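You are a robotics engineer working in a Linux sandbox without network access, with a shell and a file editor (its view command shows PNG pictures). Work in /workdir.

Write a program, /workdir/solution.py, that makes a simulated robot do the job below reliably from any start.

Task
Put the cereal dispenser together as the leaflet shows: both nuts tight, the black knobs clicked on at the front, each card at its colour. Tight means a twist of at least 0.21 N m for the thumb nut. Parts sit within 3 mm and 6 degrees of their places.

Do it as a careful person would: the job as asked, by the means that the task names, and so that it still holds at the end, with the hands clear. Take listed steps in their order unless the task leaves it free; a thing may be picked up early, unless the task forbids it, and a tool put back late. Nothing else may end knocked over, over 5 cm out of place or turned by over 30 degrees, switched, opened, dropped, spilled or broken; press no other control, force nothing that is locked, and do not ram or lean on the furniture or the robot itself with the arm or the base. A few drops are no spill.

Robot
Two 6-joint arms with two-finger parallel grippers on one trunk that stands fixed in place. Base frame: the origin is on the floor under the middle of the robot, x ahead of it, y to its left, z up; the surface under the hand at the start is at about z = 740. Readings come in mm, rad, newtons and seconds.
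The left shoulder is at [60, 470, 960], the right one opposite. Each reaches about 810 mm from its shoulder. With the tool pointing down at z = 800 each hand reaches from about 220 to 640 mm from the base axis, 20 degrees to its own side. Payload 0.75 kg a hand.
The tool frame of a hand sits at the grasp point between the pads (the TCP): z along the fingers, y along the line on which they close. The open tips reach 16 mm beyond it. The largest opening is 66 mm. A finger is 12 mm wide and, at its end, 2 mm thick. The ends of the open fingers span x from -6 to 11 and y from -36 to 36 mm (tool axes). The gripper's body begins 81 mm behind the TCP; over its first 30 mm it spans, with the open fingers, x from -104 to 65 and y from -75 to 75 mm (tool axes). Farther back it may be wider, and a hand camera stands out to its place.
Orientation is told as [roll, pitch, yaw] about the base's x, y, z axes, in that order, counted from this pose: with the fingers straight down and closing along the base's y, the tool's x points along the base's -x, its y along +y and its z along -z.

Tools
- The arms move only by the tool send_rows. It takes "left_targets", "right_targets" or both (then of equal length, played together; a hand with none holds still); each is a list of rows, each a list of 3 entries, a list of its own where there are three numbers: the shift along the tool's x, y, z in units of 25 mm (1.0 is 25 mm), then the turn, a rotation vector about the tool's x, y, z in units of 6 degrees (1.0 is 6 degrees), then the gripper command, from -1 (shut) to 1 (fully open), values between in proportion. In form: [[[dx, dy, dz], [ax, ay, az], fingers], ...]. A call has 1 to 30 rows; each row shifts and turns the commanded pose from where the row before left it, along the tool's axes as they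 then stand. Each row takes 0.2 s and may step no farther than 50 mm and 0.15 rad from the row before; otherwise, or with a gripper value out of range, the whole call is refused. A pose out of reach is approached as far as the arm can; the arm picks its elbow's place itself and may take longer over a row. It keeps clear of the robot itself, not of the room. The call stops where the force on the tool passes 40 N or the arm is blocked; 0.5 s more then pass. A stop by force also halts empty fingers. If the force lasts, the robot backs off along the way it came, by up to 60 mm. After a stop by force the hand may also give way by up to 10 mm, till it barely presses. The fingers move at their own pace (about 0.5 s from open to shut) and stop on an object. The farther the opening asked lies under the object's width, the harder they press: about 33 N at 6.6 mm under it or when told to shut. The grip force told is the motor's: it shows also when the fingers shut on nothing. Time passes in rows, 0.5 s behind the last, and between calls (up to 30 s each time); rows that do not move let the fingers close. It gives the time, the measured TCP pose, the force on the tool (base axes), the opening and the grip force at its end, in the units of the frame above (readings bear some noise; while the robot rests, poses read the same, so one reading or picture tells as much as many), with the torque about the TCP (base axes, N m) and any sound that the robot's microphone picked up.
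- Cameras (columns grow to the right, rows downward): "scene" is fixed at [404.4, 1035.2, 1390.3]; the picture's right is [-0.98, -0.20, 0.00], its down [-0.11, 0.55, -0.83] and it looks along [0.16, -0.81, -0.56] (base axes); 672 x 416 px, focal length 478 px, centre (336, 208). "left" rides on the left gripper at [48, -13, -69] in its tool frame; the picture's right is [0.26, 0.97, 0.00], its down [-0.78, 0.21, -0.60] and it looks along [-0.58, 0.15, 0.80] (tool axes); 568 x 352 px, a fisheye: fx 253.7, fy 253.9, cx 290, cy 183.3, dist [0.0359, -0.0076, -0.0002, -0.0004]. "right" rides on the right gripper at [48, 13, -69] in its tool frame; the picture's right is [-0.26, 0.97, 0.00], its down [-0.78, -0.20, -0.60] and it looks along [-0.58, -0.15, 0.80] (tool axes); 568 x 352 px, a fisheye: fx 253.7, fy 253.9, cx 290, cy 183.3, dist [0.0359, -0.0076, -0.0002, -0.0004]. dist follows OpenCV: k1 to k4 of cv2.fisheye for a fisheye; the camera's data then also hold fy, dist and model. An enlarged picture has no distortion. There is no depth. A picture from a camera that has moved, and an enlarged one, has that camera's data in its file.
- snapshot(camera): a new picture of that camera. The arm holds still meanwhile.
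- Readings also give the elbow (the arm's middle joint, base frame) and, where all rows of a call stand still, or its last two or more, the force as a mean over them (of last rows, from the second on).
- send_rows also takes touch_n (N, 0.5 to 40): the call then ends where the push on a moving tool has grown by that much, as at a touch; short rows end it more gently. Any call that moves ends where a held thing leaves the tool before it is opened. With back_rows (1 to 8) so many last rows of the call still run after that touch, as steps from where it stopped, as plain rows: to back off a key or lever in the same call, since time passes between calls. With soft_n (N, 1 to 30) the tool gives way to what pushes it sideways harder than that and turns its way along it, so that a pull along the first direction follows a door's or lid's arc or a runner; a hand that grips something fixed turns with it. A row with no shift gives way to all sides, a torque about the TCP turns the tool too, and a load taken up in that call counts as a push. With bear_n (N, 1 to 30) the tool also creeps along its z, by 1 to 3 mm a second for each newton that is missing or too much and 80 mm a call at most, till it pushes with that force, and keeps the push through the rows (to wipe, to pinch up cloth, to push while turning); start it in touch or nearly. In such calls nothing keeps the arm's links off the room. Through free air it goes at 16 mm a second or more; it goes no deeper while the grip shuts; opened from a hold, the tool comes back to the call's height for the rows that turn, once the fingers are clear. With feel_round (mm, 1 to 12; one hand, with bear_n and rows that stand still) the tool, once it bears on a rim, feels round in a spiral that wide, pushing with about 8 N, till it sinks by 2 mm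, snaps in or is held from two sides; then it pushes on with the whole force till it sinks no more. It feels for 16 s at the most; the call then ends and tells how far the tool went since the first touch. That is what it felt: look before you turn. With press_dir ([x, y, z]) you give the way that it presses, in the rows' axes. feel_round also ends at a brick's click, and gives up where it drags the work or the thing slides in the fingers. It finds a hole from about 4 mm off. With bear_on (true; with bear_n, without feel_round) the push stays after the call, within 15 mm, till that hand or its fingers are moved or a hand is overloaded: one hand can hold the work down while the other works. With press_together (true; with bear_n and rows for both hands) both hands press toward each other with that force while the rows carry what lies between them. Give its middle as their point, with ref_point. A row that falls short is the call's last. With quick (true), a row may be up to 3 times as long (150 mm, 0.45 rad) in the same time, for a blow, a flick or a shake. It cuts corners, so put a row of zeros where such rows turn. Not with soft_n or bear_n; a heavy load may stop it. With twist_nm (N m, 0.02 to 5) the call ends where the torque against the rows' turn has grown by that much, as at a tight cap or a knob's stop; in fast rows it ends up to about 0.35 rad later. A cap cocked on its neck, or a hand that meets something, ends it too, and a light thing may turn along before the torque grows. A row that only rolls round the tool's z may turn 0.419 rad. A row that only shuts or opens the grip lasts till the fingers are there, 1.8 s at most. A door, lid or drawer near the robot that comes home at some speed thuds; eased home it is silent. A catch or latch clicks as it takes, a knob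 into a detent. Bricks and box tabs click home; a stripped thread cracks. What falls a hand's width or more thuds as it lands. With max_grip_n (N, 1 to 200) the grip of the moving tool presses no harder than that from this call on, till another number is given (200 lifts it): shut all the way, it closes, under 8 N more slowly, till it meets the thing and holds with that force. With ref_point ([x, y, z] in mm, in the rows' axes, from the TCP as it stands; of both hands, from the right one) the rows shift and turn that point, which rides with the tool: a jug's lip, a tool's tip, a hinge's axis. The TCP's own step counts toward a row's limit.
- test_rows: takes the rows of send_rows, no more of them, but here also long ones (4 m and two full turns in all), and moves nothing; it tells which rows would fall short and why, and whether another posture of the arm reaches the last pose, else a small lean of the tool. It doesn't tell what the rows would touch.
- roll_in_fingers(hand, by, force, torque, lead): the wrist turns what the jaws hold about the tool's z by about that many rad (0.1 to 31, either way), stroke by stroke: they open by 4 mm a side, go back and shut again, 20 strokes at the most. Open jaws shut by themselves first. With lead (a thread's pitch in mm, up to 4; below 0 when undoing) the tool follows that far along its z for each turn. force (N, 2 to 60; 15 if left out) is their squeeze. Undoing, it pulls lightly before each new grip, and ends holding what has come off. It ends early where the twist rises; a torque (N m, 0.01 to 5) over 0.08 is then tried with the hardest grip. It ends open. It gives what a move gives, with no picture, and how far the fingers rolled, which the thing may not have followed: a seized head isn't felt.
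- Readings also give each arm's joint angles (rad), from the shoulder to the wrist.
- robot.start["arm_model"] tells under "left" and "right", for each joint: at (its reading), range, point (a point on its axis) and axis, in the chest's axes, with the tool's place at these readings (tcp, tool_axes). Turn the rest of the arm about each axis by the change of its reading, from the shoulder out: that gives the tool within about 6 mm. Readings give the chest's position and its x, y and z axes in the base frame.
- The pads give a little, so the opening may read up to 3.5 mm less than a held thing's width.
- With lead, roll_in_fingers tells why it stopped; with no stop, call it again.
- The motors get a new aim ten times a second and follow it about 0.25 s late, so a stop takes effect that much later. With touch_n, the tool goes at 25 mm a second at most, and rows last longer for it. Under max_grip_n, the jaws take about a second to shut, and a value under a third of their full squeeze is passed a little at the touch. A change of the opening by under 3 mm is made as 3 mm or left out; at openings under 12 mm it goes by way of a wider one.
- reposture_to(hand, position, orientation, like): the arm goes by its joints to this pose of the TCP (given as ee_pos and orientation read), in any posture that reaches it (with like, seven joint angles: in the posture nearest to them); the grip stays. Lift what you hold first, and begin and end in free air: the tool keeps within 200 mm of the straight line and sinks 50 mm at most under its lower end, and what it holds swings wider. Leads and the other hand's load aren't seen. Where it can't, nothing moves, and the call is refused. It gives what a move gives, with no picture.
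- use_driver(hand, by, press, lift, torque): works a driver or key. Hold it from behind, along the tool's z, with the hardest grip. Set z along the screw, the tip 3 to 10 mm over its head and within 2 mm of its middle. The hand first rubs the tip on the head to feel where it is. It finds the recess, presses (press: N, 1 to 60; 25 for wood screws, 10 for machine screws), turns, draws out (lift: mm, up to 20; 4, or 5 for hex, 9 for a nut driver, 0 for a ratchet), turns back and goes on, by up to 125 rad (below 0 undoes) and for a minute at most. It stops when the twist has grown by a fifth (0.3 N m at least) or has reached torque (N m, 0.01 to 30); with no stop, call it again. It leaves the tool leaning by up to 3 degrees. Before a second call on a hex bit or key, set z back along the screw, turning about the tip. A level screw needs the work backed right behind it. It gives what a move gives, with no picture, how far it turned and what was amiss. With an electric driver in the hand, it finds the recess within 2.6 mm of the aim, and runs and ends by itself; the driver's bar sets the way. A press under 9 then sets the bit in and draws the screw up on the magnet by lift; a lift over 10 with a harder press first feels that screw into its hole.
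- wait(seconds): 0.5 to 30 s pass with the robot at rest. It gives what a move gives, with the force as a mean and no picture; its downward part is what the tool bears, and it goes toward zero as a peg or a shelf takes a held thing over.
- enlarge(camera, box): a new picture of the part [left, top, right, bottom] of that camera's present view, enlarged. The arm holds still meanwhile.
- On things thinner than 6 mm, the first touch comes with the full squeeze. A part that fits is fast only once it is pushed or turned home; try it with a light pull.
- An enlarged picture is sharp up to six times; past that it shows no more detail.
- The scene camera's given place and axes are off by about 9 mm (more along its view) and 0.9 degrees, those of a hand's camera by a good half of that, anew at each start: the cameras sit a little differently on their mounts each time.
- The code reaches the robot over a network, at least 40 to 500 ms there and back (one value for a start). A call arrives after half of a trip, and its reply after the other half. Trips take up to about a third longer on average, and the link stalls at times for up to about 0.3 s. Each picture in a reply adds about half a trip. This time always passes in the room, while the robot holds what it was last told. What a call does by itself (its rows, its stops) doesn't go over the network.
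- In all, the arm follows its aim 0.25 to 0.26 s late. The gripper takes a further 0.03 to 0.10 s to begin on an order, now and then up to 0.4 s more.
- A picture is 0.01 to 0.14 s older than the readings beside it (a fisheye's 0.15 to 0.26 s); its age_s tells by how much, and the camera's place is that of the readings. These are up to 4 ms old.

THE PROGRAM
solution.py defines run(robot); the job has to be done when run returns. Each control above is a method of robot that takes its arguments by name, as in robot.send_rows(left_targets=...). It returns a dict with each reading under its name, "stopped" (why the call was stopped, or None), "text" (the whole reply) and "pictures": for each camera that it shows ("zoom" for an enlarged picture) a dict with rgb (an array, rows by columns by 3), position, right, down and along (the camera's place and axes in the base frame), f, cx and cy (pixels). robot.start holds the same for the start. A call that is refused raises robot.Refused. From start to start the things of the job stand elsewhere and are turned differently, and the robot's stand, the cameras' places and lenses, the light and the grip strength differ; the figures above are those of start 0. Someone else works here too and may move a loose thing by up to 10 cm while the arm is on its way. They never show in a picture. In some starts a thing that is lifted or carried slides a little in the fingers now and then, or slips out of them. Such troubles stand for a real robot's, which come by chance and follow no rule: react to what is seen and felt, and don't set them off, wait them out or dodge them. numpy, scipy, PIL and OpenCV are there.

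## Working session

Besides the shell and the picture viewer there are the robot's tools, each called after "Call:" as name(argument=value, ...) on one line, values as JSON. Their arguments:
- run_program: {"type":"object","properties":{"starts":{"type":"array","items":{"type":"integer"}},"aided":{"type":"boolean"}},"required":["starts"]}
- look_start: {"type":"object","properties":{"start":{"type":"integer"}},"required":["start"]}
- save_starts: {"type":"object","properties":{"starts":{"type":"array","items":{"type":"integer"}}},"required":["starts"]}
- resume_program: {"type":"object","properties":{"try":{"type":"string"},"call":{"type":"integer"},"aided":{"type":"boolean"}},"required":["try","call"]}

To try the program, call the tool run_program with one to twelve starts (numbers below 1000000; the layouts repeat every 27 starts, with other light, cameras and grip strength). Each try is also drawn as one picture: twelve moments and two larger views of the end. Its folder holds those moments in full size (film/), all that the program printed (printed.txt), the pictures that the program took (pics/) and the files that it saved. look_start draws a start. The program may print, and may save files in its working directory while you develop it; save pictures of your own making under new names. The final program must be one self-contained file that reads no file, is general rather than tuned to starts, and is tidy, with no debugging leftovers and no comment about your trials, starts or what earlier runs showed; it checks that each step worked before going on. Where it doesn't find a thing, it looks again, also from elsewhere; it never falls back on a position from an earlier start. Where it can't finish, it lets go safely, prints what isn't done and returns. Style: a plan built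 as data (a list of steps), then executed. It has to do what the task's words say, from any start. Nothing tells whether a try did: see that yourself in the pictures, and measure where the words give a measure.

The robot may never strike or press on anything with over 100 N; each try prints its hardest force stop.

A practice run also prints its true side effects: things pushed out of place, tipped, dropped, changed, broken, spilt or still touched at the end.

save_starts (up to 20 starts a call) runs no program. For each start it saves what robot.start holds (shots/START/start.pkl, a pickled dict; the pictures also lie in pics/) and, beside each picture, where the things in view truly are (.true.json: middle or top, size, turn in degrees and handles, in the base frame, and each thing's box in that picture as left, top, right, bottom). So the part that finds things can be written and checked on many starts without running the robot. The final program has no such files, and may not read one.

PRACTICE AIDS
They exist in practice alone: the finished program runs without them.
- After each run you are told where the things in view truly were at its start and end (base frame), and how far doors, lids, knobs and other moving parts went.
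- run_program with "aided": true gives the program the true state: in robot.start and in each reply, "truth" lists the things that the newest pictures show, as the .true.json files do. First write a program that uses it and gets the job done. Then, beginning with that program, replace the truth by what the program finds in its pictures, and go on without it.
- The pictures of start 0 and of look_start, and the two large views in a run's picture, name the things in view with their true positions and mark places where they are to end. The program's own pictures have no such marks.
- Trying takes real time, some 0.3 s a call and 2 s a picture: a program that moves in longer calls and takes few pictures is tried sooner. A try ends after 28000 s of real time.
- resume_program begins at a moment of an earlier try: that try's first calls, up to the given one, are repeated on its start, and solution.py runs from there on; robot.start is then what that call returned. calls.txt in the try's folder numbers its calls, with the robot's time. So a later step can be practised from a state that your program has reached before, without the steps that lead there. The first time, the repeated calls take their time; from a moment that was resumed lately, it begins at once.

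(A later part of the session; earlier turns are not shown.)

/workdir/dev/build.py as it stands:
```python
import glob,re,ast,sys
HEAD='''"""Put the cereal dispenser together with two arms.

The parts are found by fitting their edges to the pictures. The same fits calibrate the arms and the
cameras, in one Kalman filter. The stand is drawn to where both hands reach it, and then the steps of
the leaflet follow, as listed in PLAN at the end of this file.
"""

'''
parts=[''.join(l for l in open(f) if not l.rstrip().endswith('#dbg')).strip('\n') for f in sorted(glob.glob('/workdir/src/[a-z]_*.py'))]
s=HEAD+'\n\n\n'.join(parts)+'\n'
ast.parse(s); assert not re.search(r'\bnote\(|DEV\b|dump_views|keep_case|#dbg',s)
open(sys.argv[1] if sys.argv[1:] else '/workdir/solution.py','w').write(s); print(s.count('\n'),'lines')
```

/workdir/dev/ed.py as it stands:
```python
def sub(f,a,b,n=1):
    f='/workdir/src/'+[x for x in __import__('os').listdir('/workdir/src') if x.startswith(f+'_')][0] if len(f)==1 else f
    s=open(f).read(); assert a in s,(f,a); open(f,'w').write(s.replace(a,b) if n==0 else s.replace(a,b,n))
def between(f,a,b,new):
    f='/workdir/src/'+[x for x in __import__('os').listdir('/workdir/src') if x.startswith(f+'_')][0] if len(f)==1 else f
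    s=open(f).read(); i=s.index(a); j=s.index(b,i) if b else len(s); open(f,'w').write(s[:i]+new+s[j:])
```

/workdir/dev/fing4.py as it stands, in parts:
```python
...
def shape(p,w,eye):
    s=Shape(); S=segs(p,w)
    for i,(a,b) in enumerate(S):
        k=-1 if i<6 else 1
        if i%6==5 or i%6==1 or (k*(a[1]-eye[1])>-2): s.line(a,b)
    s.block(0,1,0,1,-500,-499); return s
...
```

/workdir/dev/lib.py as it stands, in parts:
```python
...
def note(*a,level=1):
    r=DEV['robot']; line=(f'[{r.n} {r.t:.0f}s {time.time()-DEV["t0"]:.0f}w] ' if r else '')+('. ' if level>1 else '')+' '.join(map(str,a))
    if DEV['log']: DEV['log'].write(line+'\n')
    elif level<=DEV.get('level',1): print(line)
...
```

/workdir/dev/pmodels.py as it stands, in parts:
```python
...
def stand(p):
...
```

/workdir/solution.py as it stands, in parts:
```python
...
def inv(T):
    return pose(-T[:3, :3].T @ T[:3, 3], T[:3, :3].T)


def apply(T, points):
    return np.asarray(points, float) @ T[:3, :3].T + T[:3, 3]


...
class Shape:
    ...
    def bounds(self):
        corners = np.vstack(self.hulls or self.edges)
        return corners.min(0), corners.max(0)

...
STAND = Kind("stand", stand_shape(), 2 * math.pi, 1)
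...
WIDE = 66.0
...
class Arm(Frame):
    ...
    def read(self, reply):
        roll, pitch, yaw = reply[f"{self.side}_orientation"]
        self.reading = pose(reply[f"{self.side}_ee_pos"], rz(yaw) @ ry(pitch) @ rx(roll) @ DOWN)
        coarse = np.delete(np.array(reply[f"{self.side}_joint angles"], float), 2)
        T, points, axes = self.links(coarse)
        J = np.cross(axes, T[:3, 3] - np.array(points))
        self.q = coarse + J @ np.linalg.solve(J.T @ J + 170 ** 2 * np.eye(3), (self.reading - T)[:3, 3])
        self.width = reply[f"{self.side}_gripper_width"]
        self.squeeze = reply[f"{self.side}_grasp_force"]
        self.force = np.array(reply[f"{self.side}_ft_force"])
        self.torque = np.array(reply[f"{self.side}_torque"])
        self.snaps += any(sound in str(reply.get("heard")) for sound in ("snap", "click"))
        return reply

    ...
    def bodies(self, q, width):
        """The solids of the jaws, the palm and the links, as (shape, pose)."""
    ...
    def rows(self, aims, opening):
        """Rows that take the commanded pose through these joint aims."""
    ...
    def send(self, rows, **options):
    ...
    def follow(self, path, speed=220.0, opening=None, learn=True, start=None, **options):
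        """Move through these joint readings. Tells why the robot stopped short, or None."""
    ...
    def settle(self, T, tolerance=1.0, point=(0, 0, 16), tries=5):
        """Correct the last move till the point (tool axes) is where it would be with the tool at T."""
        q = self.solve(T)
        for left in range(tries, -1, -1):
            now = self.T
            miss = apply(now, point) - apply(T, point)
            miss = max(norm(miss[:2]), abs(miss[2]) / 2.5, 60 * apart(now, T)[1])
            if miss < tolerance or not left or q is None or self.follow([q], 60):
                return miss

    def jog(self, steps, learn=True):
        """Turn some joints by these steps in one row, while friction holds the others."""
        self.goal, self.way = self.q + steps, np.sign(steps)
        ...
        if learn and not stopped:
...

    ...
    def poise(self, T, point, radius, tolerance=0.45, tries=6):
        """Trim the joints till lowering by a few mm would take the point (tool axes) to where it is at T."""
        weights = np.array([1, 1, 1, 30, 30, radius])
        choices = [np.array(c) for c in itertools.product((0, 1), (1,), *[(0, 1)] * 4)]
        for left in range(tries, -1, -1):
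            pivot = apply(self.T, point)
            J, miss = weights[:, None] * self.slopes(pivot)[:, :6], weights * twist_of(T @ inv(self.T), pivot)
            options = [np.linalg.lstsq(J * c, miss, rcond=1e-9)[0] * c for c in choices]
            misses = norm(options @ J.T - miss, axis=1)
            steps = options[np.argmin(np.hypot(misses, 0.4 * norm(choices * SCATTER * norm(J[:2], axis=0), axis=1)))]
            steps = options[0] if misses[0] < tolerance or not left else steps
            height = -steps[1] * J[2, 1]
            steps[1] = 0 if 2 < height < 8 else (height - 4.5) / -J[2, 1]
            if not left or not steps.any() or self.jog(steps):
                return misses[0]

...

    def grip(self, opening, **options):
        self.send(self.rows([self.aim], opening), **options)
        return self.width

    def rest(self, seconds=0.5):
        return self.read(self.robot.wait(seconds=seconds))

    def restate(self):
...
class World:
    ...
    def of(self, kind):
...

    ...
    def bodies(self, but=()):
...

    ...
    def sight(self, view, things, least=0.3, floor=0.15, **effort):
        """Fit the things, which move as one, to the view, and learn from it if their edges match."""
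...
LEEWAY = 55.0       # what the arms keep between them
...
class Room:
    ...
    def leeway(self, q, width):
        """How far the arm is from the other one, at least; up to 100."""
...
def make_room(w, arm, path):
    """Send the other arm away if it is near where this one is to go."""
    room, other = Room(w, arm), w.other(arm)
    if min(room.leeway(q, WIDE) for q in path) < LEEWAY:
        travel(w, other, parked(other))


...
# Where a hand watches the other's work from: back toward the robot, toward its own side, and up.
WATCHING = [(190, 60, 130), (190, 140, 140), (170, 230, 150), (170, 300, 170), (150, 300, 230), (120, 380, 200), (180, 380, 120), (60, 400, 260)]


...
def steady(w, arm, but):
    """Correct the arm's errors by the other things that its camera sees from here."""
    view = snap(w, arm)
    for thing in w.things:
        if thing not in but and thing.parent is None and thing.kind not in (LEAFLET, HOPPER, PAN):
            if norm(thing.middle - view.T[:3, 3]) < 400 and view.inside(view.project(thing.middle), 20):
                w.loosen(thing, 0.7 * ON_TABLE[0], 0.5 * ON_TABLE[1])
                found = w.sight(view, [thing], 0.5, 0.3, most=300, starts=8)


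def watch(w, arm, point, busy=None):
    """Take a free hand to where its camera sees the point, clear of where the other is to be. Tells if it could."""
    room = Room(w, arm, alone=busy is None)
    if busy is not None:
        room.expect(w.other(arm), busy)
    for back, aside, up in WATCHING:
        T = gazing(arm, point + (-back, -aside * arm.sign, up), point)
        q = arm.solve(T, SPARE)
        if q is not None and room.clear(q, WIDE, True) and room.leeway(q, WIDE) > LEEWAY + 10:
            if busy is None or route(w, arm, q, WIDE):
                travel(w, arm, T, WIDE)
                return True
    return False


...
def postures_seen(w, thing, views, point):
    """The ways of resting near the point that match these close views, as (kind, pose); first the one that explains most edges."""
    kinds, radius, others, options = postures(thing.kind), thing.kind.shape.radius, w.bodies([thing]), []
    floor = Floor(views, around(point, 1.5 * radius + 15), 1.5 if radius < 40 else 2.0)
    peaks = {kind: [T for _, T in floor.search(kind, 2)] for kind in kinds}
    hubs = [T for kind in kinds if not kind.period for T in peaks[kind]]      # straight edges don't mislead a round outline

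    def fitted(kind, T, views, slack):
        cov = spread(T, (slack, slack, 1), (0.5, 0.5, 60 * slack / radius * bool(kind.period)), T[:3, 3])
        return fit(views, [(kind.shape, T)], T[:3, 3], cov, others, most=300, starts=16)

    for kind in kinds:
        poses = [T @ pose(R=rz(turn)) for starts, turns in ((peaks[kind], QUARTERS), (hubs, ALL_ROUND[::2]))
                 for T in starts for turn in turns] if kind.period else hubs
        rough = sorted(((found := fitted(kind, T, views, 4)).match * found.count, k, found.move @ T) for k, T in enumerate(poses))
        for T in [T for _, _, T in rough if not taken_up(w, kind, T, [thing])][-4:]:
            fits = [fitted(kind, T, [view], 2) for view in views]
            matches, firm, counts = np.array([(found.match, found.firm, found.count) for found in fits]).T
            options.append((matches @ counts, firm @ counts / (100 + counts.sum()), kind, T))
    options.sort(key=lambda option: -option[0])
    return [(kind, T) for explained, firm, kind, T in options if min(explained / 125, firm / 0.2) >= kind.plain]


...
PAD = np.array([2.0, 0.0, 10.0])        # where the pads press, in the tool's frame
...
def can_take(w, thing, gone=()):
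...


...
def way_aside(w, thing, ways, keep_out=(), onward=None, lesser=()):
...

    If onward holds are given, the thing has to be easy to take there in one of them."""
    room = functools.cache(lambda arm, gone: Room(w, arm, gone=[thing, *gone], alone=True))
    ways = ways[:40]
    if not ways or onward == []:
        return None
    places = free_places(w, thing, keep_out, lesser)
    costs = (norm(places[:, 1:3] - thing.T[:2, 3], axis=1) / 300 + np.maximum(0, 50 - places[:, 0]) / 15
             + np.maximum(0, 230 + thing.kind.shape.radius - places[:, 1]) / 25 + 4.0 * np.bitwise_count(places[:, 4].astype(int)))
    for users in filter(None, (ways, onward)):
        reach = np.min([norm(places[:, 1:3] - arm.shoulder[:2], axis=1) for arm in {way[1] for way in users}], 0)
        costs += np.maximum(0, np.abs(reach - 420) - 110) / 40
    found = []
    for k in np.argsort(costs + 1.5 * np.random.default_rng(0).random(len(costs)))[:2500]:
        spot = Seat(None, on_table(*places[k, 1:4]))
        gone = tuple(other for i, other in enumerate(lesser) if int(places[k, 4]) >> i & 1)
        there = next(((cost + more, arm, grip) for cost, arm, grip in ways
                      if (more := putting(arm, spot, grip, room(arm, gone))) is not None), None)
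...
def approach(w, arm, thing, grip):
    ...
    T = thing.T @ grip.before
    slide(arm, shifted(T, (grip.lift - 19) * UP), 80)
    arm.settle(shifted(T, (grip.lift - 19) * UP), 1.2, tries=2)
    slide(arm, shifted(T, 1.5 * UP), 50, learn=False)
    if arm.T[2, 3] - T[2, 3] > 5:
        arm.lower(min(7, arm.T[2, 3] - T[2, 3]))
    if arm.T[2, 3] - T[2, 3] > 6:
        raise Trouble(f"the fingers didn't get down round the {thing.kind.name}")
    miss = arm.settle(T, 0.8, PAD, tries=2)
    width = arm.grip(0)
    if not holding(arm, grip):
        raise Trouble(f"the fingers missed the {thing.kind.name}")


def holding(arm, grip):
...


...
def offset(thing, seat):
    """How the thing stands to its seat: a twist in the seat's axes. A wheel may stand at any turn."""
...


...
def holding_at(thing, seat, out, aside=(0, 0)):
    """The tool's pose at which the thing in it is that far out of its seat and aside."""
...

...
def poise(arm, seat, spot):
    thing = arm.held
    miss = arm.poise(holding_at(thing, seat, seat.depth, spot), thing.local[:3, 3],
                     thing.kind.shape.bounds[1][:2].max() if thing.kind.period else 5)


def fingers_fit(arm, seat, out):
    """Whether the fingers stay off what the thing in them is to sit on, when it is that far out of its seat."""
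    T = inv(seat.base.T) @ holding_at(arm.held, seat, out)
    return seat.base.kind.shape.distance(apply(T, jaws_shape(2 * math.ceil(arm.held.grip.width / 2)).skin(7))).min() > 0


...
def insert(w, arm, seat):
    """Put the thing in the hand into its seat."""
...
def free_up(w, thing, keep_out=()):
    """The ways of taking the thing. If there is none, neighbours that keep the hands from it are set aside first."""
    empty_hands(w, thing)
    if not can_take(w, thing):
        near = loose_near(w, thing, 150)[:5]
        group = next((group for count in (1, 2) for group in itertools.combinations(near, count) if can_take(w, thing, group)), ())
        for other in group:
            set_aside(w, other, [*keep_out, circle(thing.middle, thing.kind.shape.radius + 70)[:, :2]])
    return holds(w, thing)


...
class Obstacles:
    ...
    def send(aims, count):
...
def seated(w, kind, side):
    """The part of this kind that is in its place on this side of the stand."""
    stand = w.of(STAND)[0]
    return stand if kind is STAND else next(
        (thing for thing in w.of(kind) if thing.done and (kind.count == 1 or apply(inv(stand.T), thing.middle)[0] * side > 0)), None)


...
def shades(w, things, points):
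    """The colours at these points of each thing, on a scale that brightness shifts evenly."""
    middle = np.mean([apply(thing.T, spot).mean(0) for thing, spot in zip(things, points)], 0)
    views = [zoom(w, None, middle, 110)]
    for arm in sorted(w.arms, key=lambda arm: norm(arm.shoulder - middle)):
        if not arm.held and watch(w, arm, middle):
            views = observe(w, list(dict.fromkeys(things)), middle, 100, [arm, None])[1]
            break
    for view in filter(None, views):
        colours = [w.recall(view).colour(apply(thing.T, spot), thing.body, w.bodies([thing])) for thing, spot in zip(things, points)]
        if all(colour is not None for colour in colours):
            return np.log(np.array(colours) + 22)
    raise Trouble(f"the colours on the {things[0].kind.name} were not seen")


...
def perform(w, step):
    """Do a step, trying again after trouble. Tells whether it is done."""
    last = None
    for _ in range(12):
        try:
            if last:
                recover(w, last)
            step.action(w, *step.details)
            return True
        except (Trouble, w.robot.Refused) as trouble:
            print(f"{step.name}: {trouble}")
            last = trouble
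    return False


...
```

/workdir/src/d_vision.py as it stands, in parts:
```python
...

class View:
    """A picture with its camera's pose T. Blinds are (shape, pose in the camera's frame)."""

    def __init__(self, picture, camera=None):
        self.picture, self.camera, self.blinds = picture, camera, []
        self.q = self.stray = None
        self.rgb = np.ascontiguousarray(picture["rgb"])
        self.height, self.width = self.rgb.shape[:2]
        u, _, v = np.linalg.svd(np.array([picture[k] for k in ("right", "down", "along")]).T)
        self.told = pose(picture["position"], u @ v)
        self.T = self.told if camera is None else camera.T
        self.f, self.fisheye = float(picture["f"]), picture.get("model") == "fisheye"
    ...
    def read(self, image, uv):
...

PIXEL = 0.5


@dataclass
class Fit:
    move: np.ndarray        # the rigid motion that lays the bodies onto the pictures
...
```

```bash
cd /workdir; grep -n "\.grip(.*=\|\.rest(s\|\.settle(\|\.poise(\|\.line(arm\|\.rest()" src/*.py | cut -c1-150; python3 - <<'EOF'
import sys; sys.path.insert(0,'dev')
from ed import *
sub('e','''reply[f"{self.side}_grasp_force"]\n''','''reply[f"{self.side}_grasp_force"]  #dbg\n''')
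sub('e','''np.array(reply[f"{self.side}_ft_force"])\n''','''np.array(reply[f"{self.side}_ft_force"])  #dbg\n''')
sub('e','''self.follow([q], 60):
                return miss''','''self.follow([q], 60):
                return''')
sub('e','''self.jog(steps):
                return misses[0]''','''self.jog(steps):
                return''')
sub('e','''    def grip(self, opening, **options):
        self.send(self.rows([self.aim], opening), **options)
        return self.width

    def rest(self, seconds=0.5):
        return self.read(self.robot.wait(seconds=seconds))
''','''    def grip(self, opening):
        self.send(self.rows([self.aim], opening))
        return self.width

    def rest(self):
        self.read(self.robot.wait(seconds=0.5))
''')
sub('d','trials','guesses',0)
sub('d','''

PIXEL = 0.5

''','''
''')
sub('d','''-----


class View:''','''-----

PIXEL = 0.5     # a fisheye's centre is told from a pixel's corner


class View:''')
between('h','                found = w.sight(view, [thing], 0.5, 0.3, most=300, starts=8)','\n\ndef watch','                w.sight(view, [thing], 0.5, 0.3, most=300, starts=8)\n')
sub('h','WATCHING = [(190, 60, 130), (190, 140, 140), (170, 230, 150), (170, 300, 170), (150','WATCHING = [(190, 60, 130), (190, 140, 140), (170, 230, 150), (170, 300, 170),\n            (150')
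sub('h','as (kind, pose); first the one that explains most edges.','as (kind, pose), best first.')
sub('i','''             + np.maximum(0, 230 + thing.kind.shape.radius - places[:, 1]) / 25 + 4.0 * np''','''             + np.maximum(0, 230 + thing.kind.shape.radius - places[:, 1]) / 25
             + 4.0 * np''')
sub('j','''        group = next((group for count in (1, 2) for group in itertools.combinations(near, count) if can_take(w, thing, group)), ())
''','''        groups = (group for count in (1, 2) for group in itertools.combinations(near, count))
        group = next((group for group in groups if can_take(w, thing, group)), ())
''')
between('j','    miss = arm.settle(T, 0.8, PAD, tries=2)','    if not holding(arm, grip):','''    arm.settle(T, 0.8, PAD, tries=2)
    arm.grip(0)
    note("gripped", thing.kind.name, arm.side, "tilt", grip.tilt, "width", arm.width, "of", grip.width, arm.squeeze)  #dbg
''')
between('j','    miss = arm.poise(holding_at','\n\ndef fingers_fit','''    arm.poise(holding_at(thing, seat, seat.depth, spot), thing.local[:3, 3],
              thing.kind.shape.bounds[1][:2].max() if thing.kind.period else 5)
    note("poised", spot, (offset(thing, seat) * [1, 1, 1, 57, 57, 57]).round(2))  #dbg
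''')
sub('n','''    return stand if kind is STAND else next(
        (thing for thing in w.of(kind) if thing.done and (kind.count == 1 or apply(inv(stand.T), thing.middle)[0] * side > 0)), None)
''','''    parts = (thing for thing in w.of(kind) if kind.count == 1 or apply(inv(stand.T), thing.middle)[0] * side > 0)
    return next((thing for thing in parts if thing.done or thing is stand), None)
''')
sub('n','''thing.body, w.bodies([thing])) for thing, spot in zip(things, points)]''','''thing.body, w.bodies([thing]))
                   for thing, spot in zip(things, points)]''')
sub('g','''    if min(room.leeway(q, WIDE) for q in path) < LEEWAY:''','''    if any(room.leeway(q, WIDE) < LEEWAY for q in path if q is not None):''')
sub('n','''        except (Trouble, w.robot.Refused) as trouble:''','''        except (Trouble, w.robot.Refused, np.linalg.LinAlgError) as trouble:''')
EOF
sed -n 1,10p src/d_vision.py; grep -n -B6 -A3 "^class Fit" src/d_vision.py; python3 dev/build.py; python3 - <<'EOF'
s=open('/workdir/solution.py').read()
import re
print(max(map(len,s.split('\n'))), '\n\n\n\n' in s, [l for l in s.split('\n') if l!=l.rstrip()])
print('\n'.join(sorted(set(m.strip() for m in re.findall(r'#(?! ---).*',s)))))
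EOF
```

```text
src/g_room.py:180:    move(arm, arm.line(arm.q, T), speed, **how)
src/j_moves.py:46:    arm.settle(shifted(T, (grip.lift - 19) * UP), 1.2, tries=2)
src/j_moves.py:52:    miss = arm.settle(T, 0.8, PAD, tries=2)
src/j_moves.py:198:    miss = arm.poise(holding_at(thing, seat, seat.depth, spot), thing.local[:3, 3],
src/k_stand.py:146:    w.rest(stand, T, 6 + slipped / 3, 0.5)
src/l_nuts.py:26:        arm.poise(T, CENTRED, 5, tolerance=0.6, tries=4)
src/m_knobs.py:17:        arm.settle(T, 0.6, knob.local[:3, 3], 3)
src/m_knobs.py:74:        arm.settle(near, 1.0, tries=2)
src/m_knobs.py:131:        arm.settle(holding_at(knob, seat, 0), 0.8, knob.local[:3, 3], 2)
src/n_steps.py:127:        arm.rest()
# ------------------------------------------------------------------------------------------------
# Vision: find shapes on the table, and fit their edges to pictures.
# ------------------------------------------------------------------------------------------------

PIXEL = 0.5     # a fisheye's centre is told from a pixel's corner


class View:
    """A picture with its camera's pose T. Blinds are (shape, pose in the camera's frame)."""

113-        offset = k[2:-2] + step * np.clip((a - c) / (2 * (a - 2 * b + c) - 1e-9), -0.5, 0.5)
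114-        best = np.argsort(-strength, axis=1)[:, :keep]
115-        return np.take_along_axis(offset, best, 1), np.take_along_axis(strength, best, 1)
116-
117-
118-@dataclass
119:class Fit:
120-    move: np.ndarray        # the rigid motion that lays the bodies onto the pictures
121-    info: np.ndarray        # what the pictures alone tell about a twist about the pivot
122-    twist: np.ndarray       # the twist that the pictures alone ask for, times info
3112 lines
130 False []
# Bringing the stand within reach of both hands. It is too heavy to lift, so it is drawn by its posts.
# Clearance and travel. The room is a map of heights, so the way straight up from a clear pose is clear.
# Clicking a knob on: one hand slips it onto the shaft, the other holds against the shaft's far end.
# Geometry. Lengths are in mm, angles in rad, poses are 4 x 4 matrices.
# Grips and seats, and the choice of a hand and a grip that serve both to take a part and to put it.
# Looking: pictures, the first survey of the table, and finding things again.
# N m, beyond the wrist's own friction
# One arm: its kinematics with calibrated errors, its hand's shape, and moves that allow for friction.
# Screwing a thumb nut down, stroke by stroke, and measuring the twist that it ends with.
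# Shapes: the edges that a camera sees, and convex solids for hiding and for clearance.
# Standard deviations of an arm's errors: the joints' zeros, the shoulder's pose, the tool's pose, and
# Taking and putting.
# The kit. Each part's frame lies under its middle as it rests on the table; -y is its front.
# The steps, and the plan.
# Vision: find shapes on the table, and fit their edges to pictures.
# What the program believes: one Kalman filter over the arms' errors, the cameras and the things.
# Where a hand looks from in the survey: x, y toward its own side of the parts, yaw, tilt, roll.
# Where a hand watches the other's work from: back toward the robot, toward its own side, and up.
# a fisheye's centre is told from a pixel's corner
# a new survey looks from new places
# a pull along the fingers may slip
# a wheel's axis, and a point on it
# and that kind's frame in this one's
# deep in the chute or wide open, the fingers would wedge
# how a resting thing can shift and turn
# how far a knob slips onto its shaft before it has to be pressed
# how far a nut has been screwed on
# how far a nut is sure to turn before it meets the bridge
# how far behind the drawn post the stand pivots
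# how far from home the part may be let go, as the fingers can't follow it all the way
# how far out of its seat the part is when it first meets the base
# how far over the bridge a nut meets its thread, and what a turn takes it down
# how far the hand has to rise to be well over the thing
# how far the wrist rolls either way from its middle
# how many edge points were looked at
# how many have been begun
# how many have been heard in its moves
# how plainly its edges show
# how well it was last seen in the fingers
# it may have slid or swung between the pads
# it was seen seated in the hand, and lies nowhere else
# mean strength of the picture edges right under the model's edges
# of a toppled thing: its kind when it is turned one step toward upright,
# of the joints about their aims
# of the joints, in N mm per rad
# of the loose things, any of which may have been moved unseen
# or have been pushed along the table
# straight edges don't mislead a round outline
# the edges that tell which way round it stands
# the hold that a hand is about to take, as (thing, arm, grip)
# the holds on it, as (arm, grip), with which something went wrong
# the level edges that it is searched by
# the match from which a thing counts as seen where it is believed to be
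# the match of those edges that fix the worst matched direction
# the nearer hand has to hold against it from behind
# the pan may catch on the rim with one end
# the rigid motion that lays the bodies onto the pictures
# the rim's inner edge counts twice: the outer one shows only against the dark
# the robot's own stand, and the arm's foot on it
# the same before the fingers close; they turn a light thing to suit them
# the same on the axis that the wrist rolls about
# the stand's two stations and posts, and their y
# the tool in the frame of the thing, once it is held
# the turn about its upright after which it looks the same; 0 if it is round
# the twist that the pictures alone ask for, times info
# the y of the paddles' middle on their wheel
# what plans leave of that range for corrections
# what the arms keep between them
# what the joints stray beyond that from one posture to the next.
# what the part sits on; None for the table
# what the pictures alone tell about a twist about the pivot
# where it has been put, and how it is or was held
# where the pads press, in the tool's frame
# where, in the frame of the base
# x, y and yaw
```

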